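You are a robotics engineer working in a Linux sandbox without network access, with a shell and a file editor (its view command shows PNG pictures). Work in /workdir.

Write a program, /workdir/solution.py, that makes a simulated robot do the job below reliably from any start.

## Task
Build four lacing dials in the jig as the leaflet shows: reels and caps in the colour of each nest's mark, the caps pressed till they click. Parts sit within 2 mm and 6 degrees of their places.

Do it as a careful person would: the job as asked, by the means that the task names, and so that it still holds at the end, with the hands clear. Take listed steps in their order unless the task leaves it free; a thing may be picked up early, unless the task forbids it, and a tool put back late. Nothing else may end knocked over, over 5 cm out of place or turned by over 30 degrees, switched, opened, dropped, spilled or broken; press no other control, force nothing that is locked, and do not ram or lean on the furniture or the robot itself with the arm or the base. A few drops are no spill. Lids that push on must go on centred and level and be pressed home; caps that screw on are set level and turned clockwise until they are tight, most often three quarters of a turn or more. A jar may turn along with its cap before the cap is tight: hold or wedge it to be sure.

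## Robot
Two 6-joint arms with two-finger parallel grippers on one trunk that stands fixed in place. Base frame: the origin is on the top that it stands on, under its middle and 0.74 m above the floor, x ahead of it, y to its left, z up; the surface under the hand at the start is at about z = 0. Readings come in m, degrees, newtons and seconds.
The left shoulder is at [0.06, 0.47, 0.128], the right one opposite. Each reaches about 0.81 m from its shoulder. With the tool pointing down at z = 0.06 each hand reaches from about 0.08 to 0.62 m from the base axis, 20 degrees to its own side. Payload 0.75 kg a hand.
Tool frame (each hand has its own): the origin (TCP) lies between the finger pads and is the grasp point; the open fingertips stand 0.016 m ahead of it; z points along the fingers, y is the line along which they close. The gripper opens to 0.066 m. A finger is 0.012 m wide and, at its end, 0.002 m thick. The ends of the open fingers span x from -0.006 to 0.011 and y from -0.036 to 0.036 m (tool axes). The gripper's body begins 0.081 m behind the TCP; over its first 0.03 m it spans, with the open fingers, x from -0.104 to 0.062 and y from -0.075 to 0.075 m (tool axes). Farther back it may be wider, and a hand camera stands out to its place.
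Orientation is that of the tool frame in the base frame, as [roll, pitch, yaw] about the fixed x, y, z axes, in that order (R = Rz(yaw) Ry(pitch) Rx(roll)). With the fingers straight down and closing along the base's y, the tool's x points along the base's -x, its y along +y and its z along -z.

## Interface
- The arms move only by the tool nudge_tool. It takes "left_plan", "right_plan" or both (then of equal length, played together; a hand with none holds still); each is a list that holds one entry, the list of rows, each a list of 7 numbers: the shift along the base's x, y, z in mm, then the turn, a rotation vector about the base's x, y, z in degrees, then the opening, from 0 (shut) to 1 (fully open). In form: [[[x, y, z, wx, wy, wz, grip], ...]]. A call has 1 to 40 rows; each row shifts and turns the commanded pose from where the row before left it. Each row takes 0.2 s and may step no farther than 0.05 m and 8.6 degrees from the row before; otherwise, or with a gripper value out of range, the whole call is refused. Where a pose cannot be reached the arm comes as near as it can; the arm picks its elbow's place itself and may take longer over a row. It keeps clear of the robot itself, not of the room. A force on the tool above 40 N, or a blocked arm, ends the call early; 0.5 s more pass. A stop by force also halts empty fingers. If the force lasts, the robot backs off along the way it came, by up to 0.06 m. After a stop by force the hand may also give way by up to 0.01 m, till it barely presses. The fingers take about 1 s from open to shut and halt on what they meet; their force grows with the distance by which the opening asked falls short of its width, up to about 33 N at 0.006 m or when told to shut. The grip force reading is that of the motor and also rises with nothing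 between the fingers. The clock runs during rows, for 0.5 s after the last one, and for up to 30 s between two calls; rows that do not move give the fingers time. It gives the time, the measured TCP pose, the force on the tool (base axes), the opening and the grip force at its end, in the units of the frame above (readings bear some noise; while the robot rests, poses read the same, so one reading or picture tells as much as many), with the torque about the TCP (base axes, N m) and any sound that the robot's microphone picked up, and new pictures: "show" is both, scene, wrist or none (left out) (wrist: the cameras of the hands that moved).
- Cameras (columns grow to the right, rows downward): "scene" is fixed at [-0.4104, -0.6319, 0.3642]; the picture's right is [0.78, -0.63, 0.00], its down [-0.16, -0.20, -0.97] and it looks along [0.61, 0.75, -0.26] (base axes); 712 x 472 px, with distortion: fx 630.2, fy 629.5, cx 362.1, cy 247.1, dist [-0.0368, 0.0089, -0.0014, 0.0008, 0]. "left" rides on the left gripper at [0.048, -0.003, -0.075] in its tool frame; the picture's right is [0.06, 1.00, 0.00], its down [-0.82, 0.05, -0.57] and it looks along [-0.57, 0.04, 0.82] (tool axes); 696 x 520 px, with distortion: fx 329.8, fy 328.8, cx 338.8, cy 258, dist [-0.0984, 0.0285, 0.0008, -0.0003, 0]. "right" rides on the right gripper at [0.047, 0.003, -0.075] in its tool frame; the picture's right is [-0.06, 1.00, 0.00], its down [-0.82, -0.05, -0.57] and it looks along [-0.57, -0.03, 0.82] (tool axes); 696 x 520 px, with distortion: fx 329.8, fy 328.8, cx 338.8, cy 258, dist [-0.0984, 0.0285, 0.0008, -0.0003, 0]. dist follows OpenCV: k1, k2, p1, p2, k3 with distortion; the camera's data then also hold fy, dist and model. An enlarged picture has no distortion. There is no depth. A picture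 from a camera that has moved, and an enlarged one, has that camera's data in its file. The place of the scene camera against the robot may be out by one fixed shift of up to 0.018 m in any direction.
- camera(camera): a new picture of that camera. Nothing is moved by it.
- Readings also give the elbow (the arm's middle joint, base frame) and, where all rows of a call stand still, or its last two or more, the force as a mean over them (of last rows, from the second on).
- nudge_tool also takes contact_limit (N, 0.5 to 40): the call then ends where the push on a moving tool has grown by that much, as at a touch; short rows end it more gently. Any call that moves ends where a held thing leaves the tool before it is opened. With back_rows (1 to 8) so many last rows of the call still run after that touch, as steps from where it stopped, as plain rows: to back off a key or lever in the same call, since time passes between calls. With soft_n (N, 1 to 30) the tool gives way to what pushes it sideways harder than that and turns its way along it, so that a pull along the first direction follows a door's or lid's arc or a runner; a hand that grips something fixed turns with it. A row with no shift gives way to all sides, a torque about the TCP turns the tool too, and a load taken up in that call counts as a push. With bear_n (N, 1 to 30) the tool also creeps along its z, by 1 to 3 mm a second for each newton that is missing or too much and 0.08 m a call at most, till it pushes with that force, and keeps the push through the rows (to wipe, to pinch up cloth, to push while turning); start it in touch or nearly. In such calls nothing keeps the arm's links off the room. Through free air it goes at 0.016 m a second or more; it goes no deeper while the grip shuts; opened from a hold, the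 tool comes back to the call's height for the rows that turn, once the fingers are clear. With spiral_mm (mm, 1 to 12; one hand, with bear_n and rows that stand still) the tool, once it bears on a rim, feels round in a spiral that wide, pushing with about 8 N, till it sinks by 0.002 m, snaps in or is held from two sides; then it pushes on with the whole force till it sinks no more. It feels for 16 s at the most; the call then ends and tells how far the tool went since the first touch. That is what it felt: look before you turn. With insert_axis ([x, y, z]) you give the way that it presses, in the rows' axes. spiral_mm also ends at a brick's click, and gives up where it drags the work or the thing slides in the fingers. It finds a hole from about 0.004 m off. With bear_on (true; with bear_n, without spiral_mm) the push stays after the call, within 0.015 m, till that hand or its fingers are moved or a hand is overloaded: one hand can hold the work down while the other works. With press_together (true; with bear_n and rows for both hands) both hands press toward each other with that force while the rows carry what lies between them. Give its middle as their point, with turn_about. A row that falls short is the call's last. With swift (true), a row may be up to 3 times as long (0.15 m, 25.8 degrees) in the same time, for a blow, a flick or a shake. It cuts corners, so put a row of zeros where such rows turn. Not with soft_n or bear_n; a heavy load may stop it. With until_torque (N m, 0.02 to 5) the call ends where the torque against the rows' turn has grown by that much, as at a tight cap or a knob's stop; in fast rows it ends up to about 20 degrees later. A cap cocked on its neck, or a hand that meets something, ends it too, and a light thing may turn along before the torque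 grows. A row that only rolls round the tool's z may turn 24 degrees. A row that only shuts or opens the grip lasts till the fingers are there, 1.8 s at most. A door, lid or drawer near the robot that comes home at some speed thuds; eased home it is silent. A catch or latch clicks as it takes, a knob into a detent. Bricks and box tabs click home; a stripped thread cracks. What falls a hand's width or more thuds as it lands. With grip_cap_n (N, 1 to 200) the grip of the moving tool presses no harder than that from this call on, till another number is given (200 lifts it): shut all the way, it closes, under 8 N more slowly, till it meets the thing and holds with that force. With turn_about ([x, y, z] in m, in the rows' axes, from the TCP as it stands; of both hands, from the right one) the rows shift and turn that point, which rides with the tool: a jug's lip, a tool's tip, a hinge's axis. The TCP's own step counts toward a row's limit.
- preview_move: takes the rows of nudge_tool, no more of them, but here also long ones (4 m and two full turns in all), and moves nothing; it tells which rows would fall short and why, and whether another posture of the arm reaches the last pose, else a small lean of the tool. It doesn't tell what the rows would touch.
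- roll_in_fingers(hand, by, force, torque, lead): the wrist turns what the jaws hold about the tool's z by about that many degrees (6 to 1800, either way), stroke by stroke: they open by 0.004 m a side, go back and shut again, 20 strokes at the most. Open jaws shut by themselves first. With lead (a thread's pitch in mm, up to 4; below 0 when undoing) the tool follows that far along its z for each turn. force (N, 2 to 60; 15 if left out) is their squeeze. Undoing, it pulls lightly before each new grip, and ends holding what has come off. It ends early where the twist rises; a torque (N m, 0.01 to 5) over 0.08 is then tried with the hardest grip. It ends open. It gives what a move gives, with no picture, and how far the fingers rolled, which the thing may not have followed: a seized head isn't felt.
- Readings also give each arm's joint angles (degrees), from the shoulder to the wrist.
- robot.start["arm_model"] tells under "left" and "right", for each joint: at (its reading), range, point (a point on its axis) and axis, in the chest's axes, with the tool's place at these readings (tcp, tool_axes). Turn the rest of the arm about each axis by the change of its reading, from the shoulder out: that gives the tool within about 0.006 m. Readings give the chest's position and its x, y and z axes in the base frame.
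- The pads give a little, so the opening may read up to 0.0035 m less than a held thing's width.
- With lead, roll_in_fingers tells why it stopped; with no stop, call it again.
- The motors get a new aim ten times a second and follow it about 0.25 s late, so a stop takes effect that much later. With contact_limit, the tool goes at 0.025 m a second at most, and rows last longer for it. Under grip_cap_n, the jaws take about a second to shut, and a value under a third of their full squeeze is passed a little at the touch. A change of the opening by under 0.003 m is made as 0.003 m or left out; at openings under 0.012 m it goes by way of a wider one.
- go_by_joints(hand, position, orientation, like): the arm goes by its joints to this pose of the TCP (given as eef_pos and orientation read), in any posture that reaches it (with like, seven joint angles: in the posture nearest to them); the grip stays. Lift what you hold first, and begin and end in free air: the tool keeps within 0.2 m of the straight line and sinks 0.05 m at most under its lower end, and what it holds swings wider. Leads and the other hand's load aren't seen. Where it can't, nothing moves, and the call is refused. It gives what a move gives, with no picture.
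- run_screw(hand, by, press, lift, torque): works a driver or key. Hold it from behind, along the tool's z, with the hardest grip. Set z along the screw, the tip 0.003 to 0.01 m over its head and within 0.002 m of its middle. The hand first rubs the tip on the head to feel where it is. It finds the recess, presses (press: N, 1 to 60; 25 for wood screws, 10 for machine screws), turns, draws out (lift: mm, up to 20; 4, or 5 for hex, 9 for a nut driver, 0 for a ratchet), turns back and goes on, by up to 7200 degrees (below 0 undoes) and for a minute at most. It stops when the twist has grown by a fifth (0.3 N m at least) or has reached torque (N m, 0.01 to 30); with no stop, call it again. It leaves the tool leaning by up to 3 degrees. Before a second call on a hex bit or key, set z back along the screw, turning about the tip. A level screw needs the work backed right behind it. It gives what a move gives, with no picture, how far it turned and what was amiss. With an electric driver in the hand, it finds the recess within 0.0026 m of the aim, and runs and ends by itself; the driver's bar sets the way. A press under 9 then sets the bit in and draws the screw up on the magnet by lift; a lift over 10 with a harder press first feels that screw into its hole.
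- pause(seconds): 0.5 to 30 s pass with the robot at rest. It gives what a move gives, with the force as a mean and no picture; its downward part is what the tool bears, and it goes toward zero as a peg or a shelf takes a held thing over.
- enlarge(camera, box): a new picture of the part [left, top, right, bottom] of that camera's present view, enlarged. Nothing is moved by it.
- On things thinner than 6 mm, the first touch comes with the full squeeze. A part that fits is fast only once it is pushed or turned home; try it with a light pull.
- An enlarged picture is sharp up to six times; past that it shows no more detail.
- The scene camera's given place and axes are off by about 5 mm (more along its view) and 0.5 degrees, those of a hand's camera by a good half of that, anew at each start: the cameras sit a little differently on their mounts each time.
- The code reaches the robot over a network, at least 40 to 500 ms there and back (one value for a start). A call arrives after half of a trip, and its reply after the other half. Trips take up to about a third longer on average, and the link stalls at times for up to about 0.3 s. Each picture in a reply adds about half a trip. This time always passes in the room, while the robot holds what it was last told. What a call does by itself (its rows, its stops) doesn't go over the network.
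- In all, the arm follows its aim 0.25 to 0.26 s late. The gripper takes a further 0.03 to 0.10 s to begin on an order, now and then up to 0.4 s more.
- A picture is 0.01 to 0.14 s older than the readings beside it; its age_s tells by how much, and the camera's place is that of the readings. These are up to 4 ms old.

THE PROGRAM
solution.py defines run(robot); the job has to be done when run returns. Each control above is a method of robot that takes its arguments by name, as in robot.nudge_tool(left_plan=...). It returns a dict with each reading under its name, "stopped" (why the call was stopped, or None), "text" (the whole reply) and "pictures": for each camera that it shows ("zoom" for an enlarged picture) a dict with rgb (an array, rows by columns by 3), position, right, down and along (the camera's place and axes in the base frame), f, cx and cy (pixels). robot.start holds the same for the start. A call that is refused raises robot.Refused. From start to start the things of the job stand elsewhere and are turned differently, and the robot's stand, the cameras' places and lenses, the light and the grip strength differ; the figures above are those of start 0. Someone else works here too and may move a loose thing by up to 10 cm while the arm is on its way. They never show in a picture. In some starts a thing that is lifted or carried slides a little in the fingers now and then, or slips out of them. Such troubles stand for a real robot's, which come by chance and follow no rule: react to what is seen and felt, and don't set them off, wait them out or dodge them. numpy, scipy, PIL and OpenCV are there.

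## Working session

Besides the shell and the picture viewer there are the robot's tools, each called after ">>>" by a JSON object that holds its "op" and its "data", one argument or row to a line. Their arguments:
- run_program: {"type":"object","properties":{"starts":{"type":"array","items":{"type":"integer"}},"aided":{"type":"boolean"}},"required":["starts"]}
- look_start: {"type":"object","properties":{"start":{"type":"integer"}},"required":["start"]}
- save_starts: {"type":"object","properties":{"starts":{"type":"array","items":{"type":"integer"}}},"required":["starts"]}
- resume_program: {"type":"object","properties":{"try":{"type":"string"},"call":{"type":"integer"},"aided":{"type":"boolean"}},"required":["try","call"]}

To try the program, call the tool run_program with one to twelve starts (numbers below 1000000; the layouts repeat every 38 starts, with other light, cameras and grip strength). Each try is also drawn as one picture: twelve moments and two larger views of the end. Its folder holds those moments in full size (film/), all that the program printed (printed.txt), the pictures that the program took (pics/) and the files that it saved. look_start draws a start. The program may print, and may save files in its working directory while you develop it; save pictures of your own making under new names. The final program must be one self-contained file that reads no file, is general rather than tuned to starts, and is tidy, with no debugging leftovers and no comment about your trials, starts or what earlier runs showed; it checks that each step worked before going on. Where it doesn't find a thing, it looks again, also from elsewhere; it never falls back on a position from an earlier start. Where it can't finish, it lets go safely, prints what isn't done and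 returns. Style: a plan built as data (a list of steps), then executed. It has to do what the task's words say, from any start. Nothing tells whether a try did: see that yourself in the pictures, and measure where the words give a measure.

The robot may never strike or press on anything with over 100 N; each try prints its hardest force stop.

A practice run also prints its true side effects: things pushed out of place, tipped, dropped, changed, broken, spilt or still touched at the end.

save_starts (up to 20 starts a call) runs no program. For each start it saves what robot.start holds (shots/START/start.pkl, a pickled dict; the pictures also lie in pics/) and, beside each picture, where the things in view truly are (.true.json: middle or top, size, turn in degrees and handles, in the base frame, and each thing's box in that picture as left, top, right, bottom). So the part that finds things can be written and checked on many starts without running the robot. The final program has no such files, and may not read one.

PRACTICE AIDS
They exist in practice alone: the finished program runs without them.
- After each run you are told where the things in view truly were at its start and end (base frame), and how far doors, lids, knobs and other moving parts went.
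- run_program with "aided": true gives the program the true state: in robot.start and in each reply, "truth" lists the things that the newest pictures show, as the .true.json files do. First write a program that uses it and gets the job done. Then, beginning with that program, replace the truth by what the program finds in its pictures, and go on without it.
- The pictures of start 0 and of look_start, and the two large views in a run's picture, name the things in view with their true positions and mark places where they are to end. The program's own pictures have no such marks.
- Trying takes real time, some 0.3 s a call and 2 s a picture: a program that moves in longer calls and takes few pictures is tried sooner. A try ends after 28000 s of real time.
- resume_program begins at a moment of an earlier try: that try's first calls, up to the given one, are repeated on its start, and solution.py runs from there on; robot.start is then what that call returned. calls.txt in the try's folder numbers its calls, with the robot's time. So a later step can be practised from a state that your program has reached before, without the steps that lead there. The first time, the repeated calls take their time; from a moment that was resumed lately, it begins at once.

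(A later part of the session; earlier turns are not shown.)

View /workdir/v/z1.png

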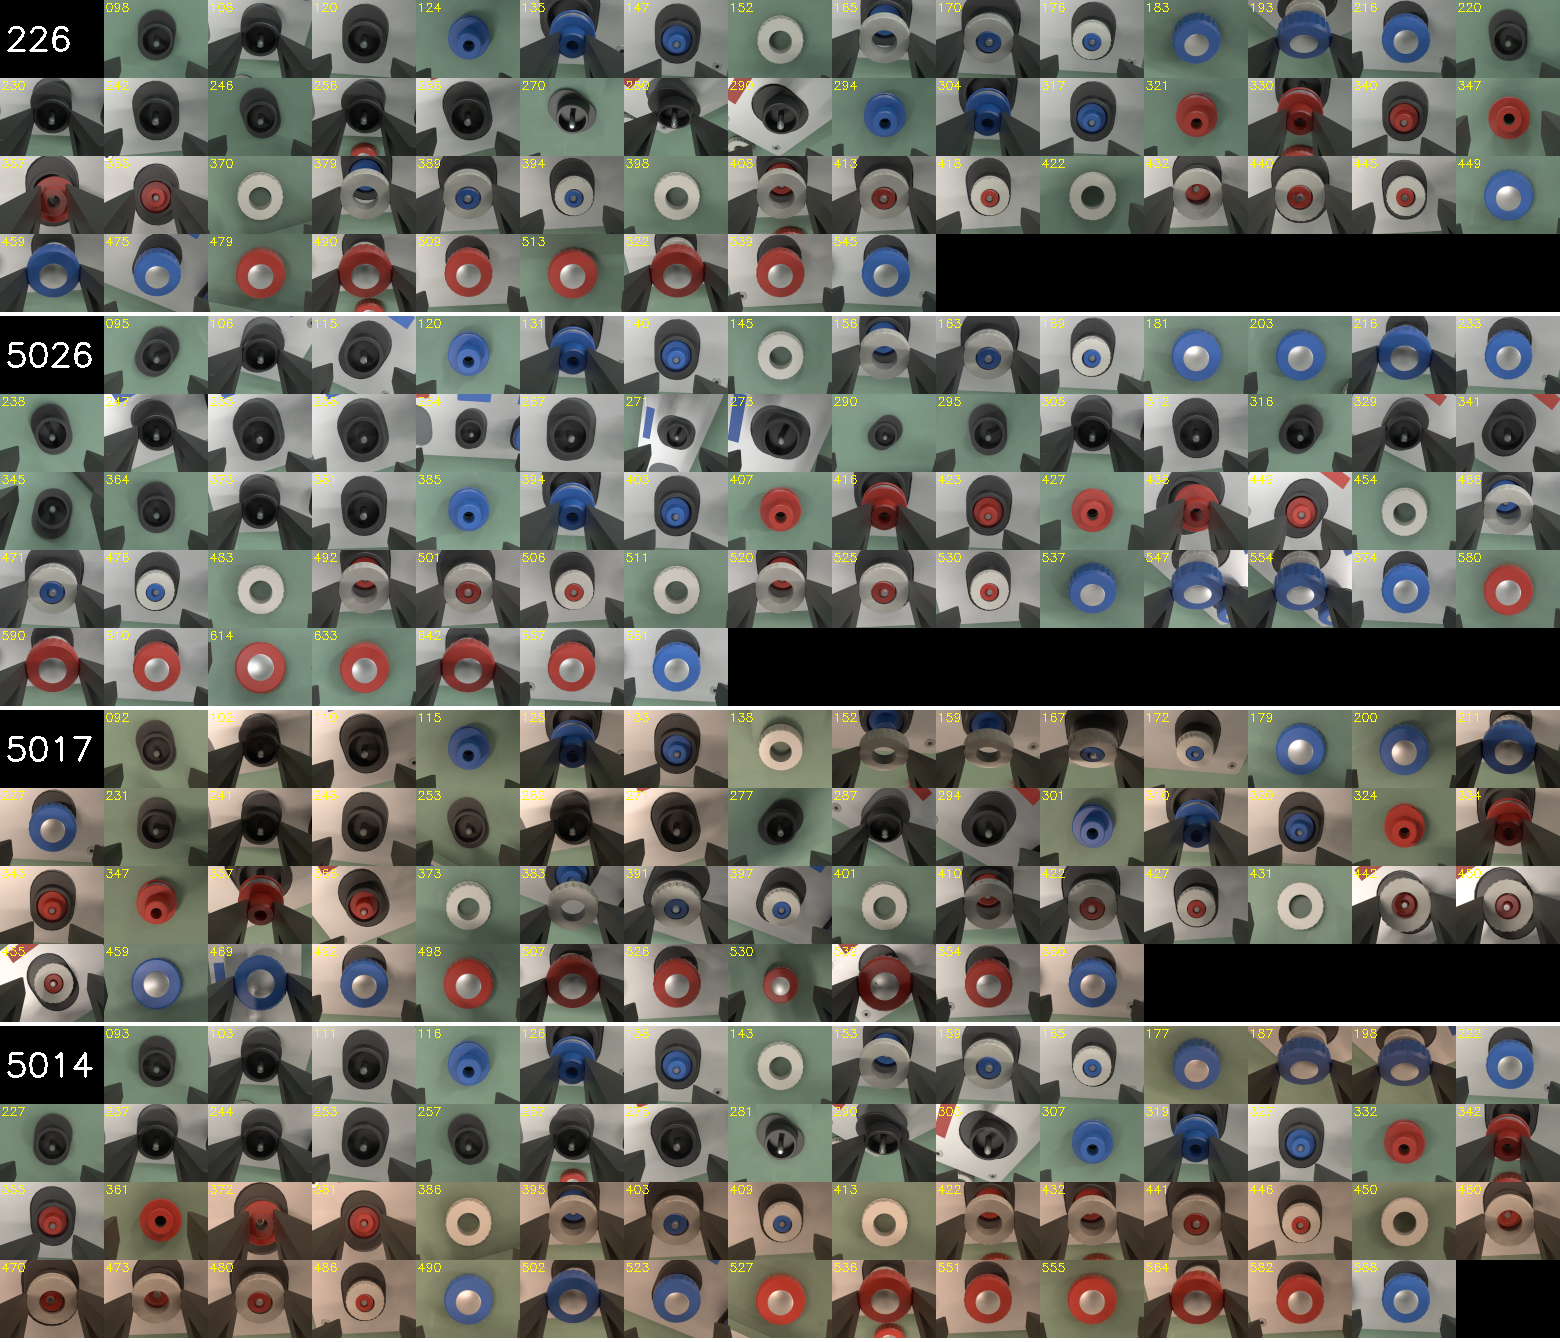

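View /workdir/v/z2.png

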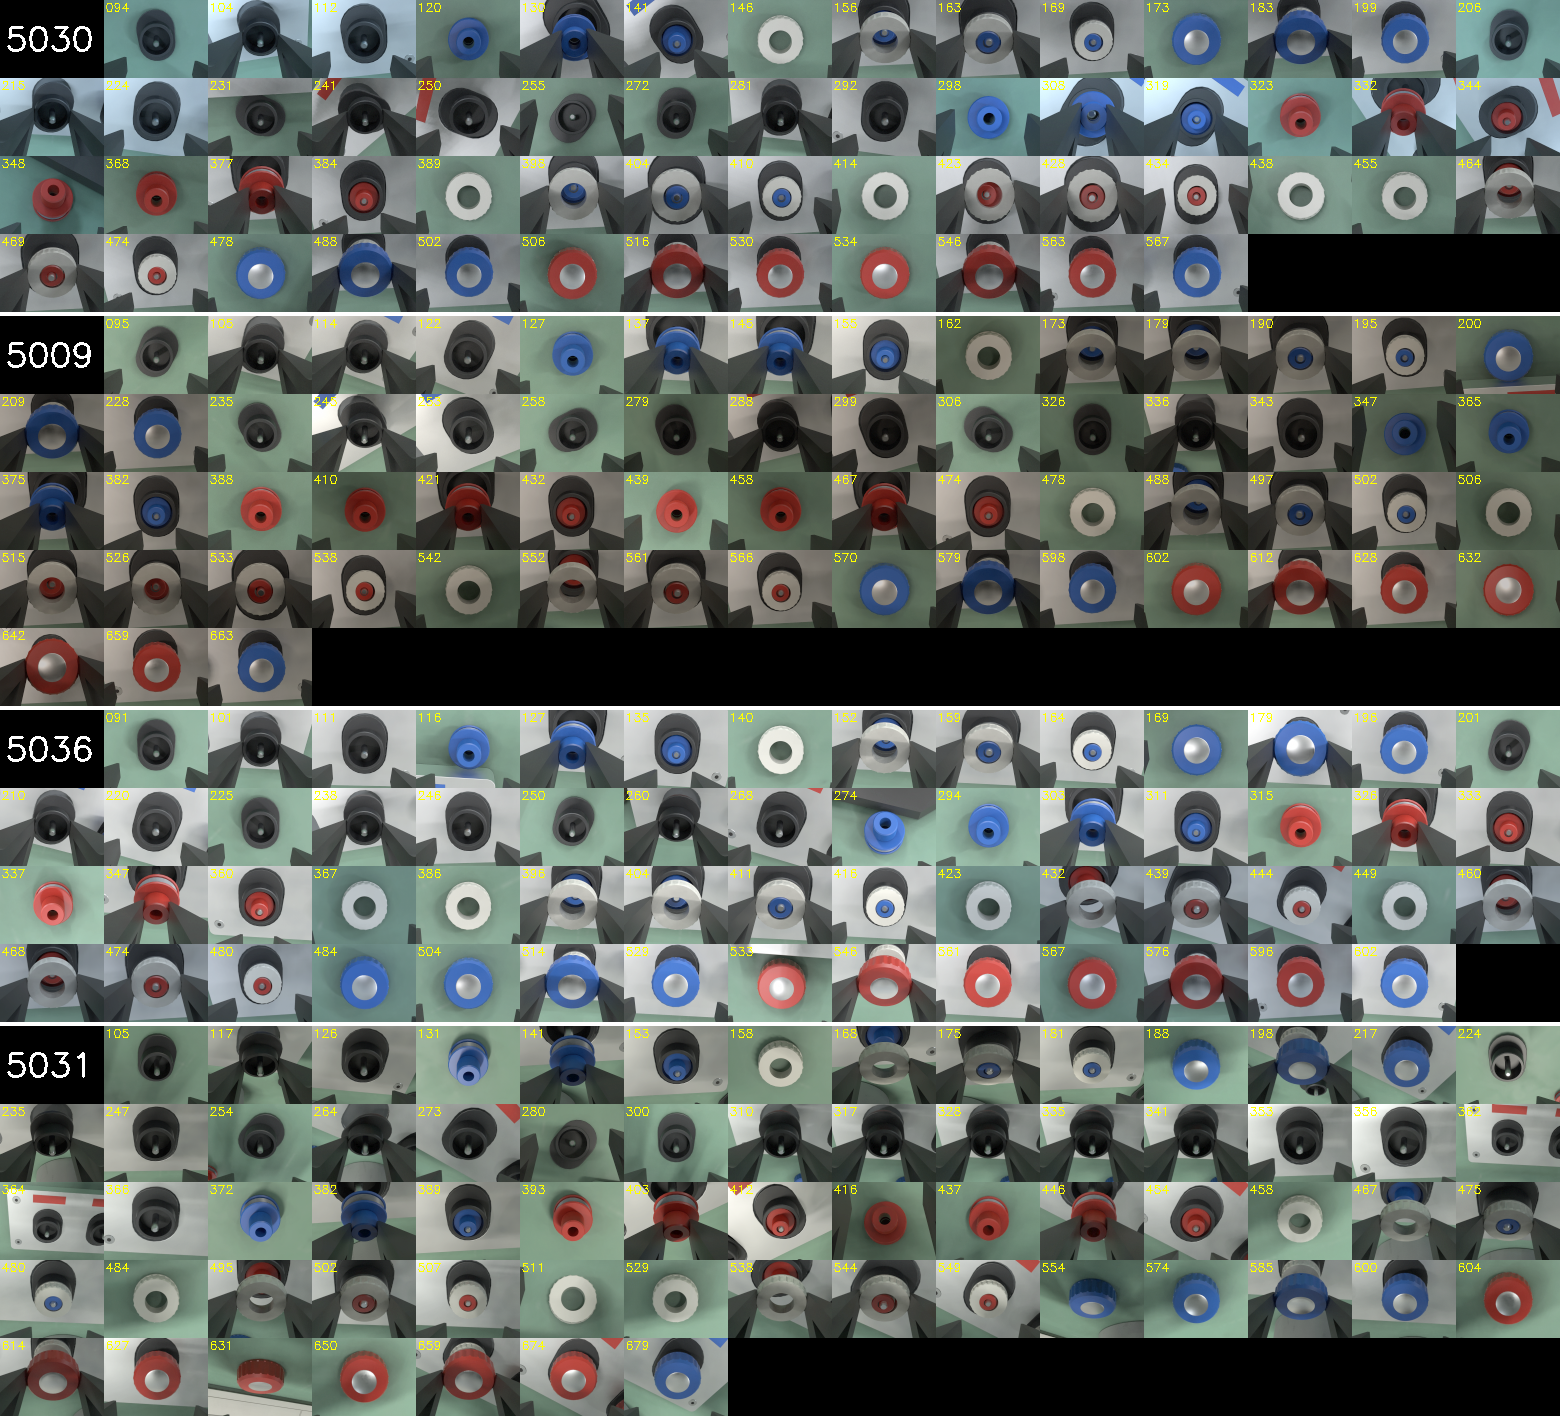

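View /workdir/v/z3.png

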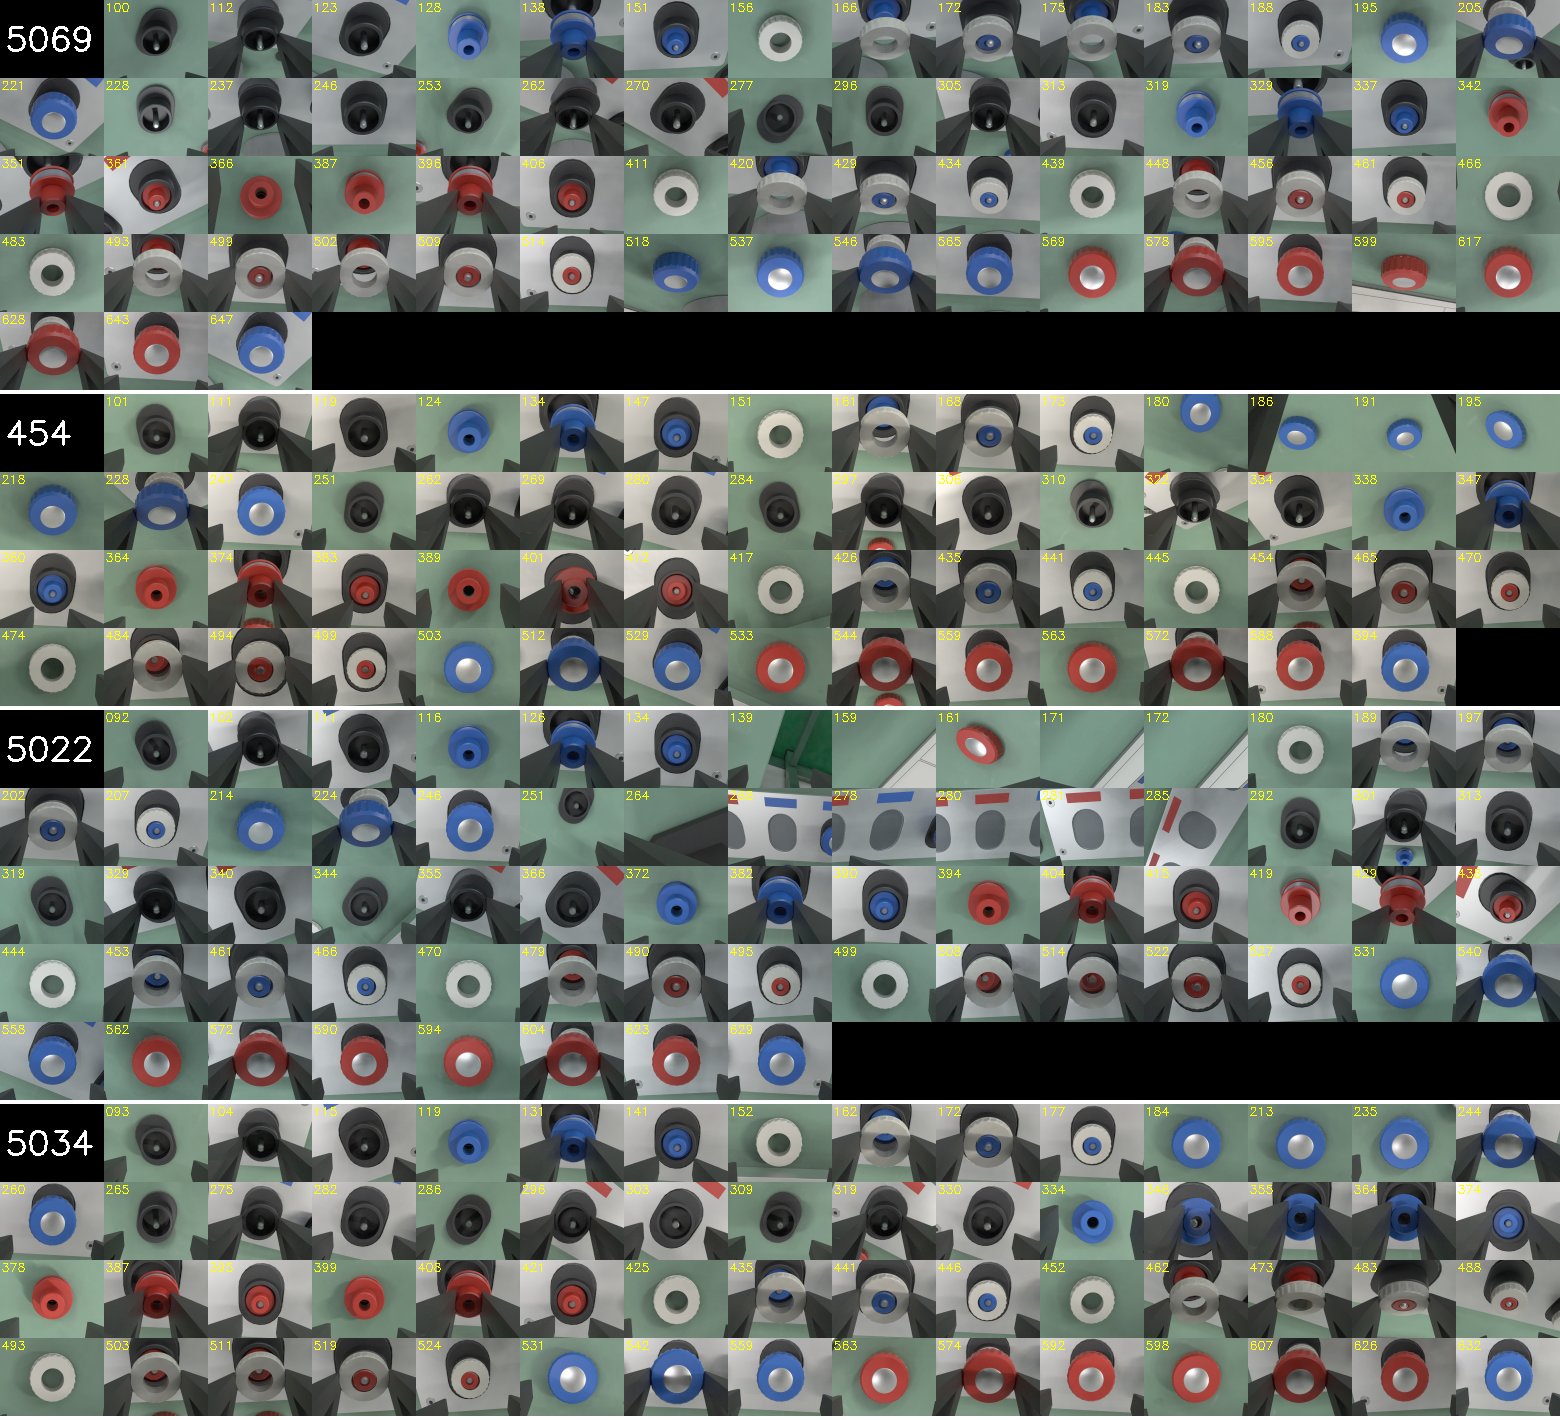

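```bash
cd /workdir && grep -n -B1 -A2 go_by_joints runs/056_start226/calls.txt
```

```text
1:1 1.6 s go_by_joints
2-2 1.8 s preview_move
3-3 6.4 s nudge_tool
4:4 8.2 s go_by_joints
5-5 8.5 s preview_move
6-6 11.6 s nudge_tool
```

```bash
cd /workdir && cmp solution.py final_v3.py && echo identical && wc -l solution.py && python3 -m py_compile solution.py && echo compiles && grep -nE "open\(|truth|pickle|imwrite|\.save\(|#D" solution.py; ls -d */ | head -30
```

```text
identical
2250 solution.py
compiles
__pycache__/
dev/
pics/
runs/
shots/
src/
src_bak1/
src_bak2/
src_bak3/
src_bak4/
src_bak5/
src_bak6/
start0/
v/
```

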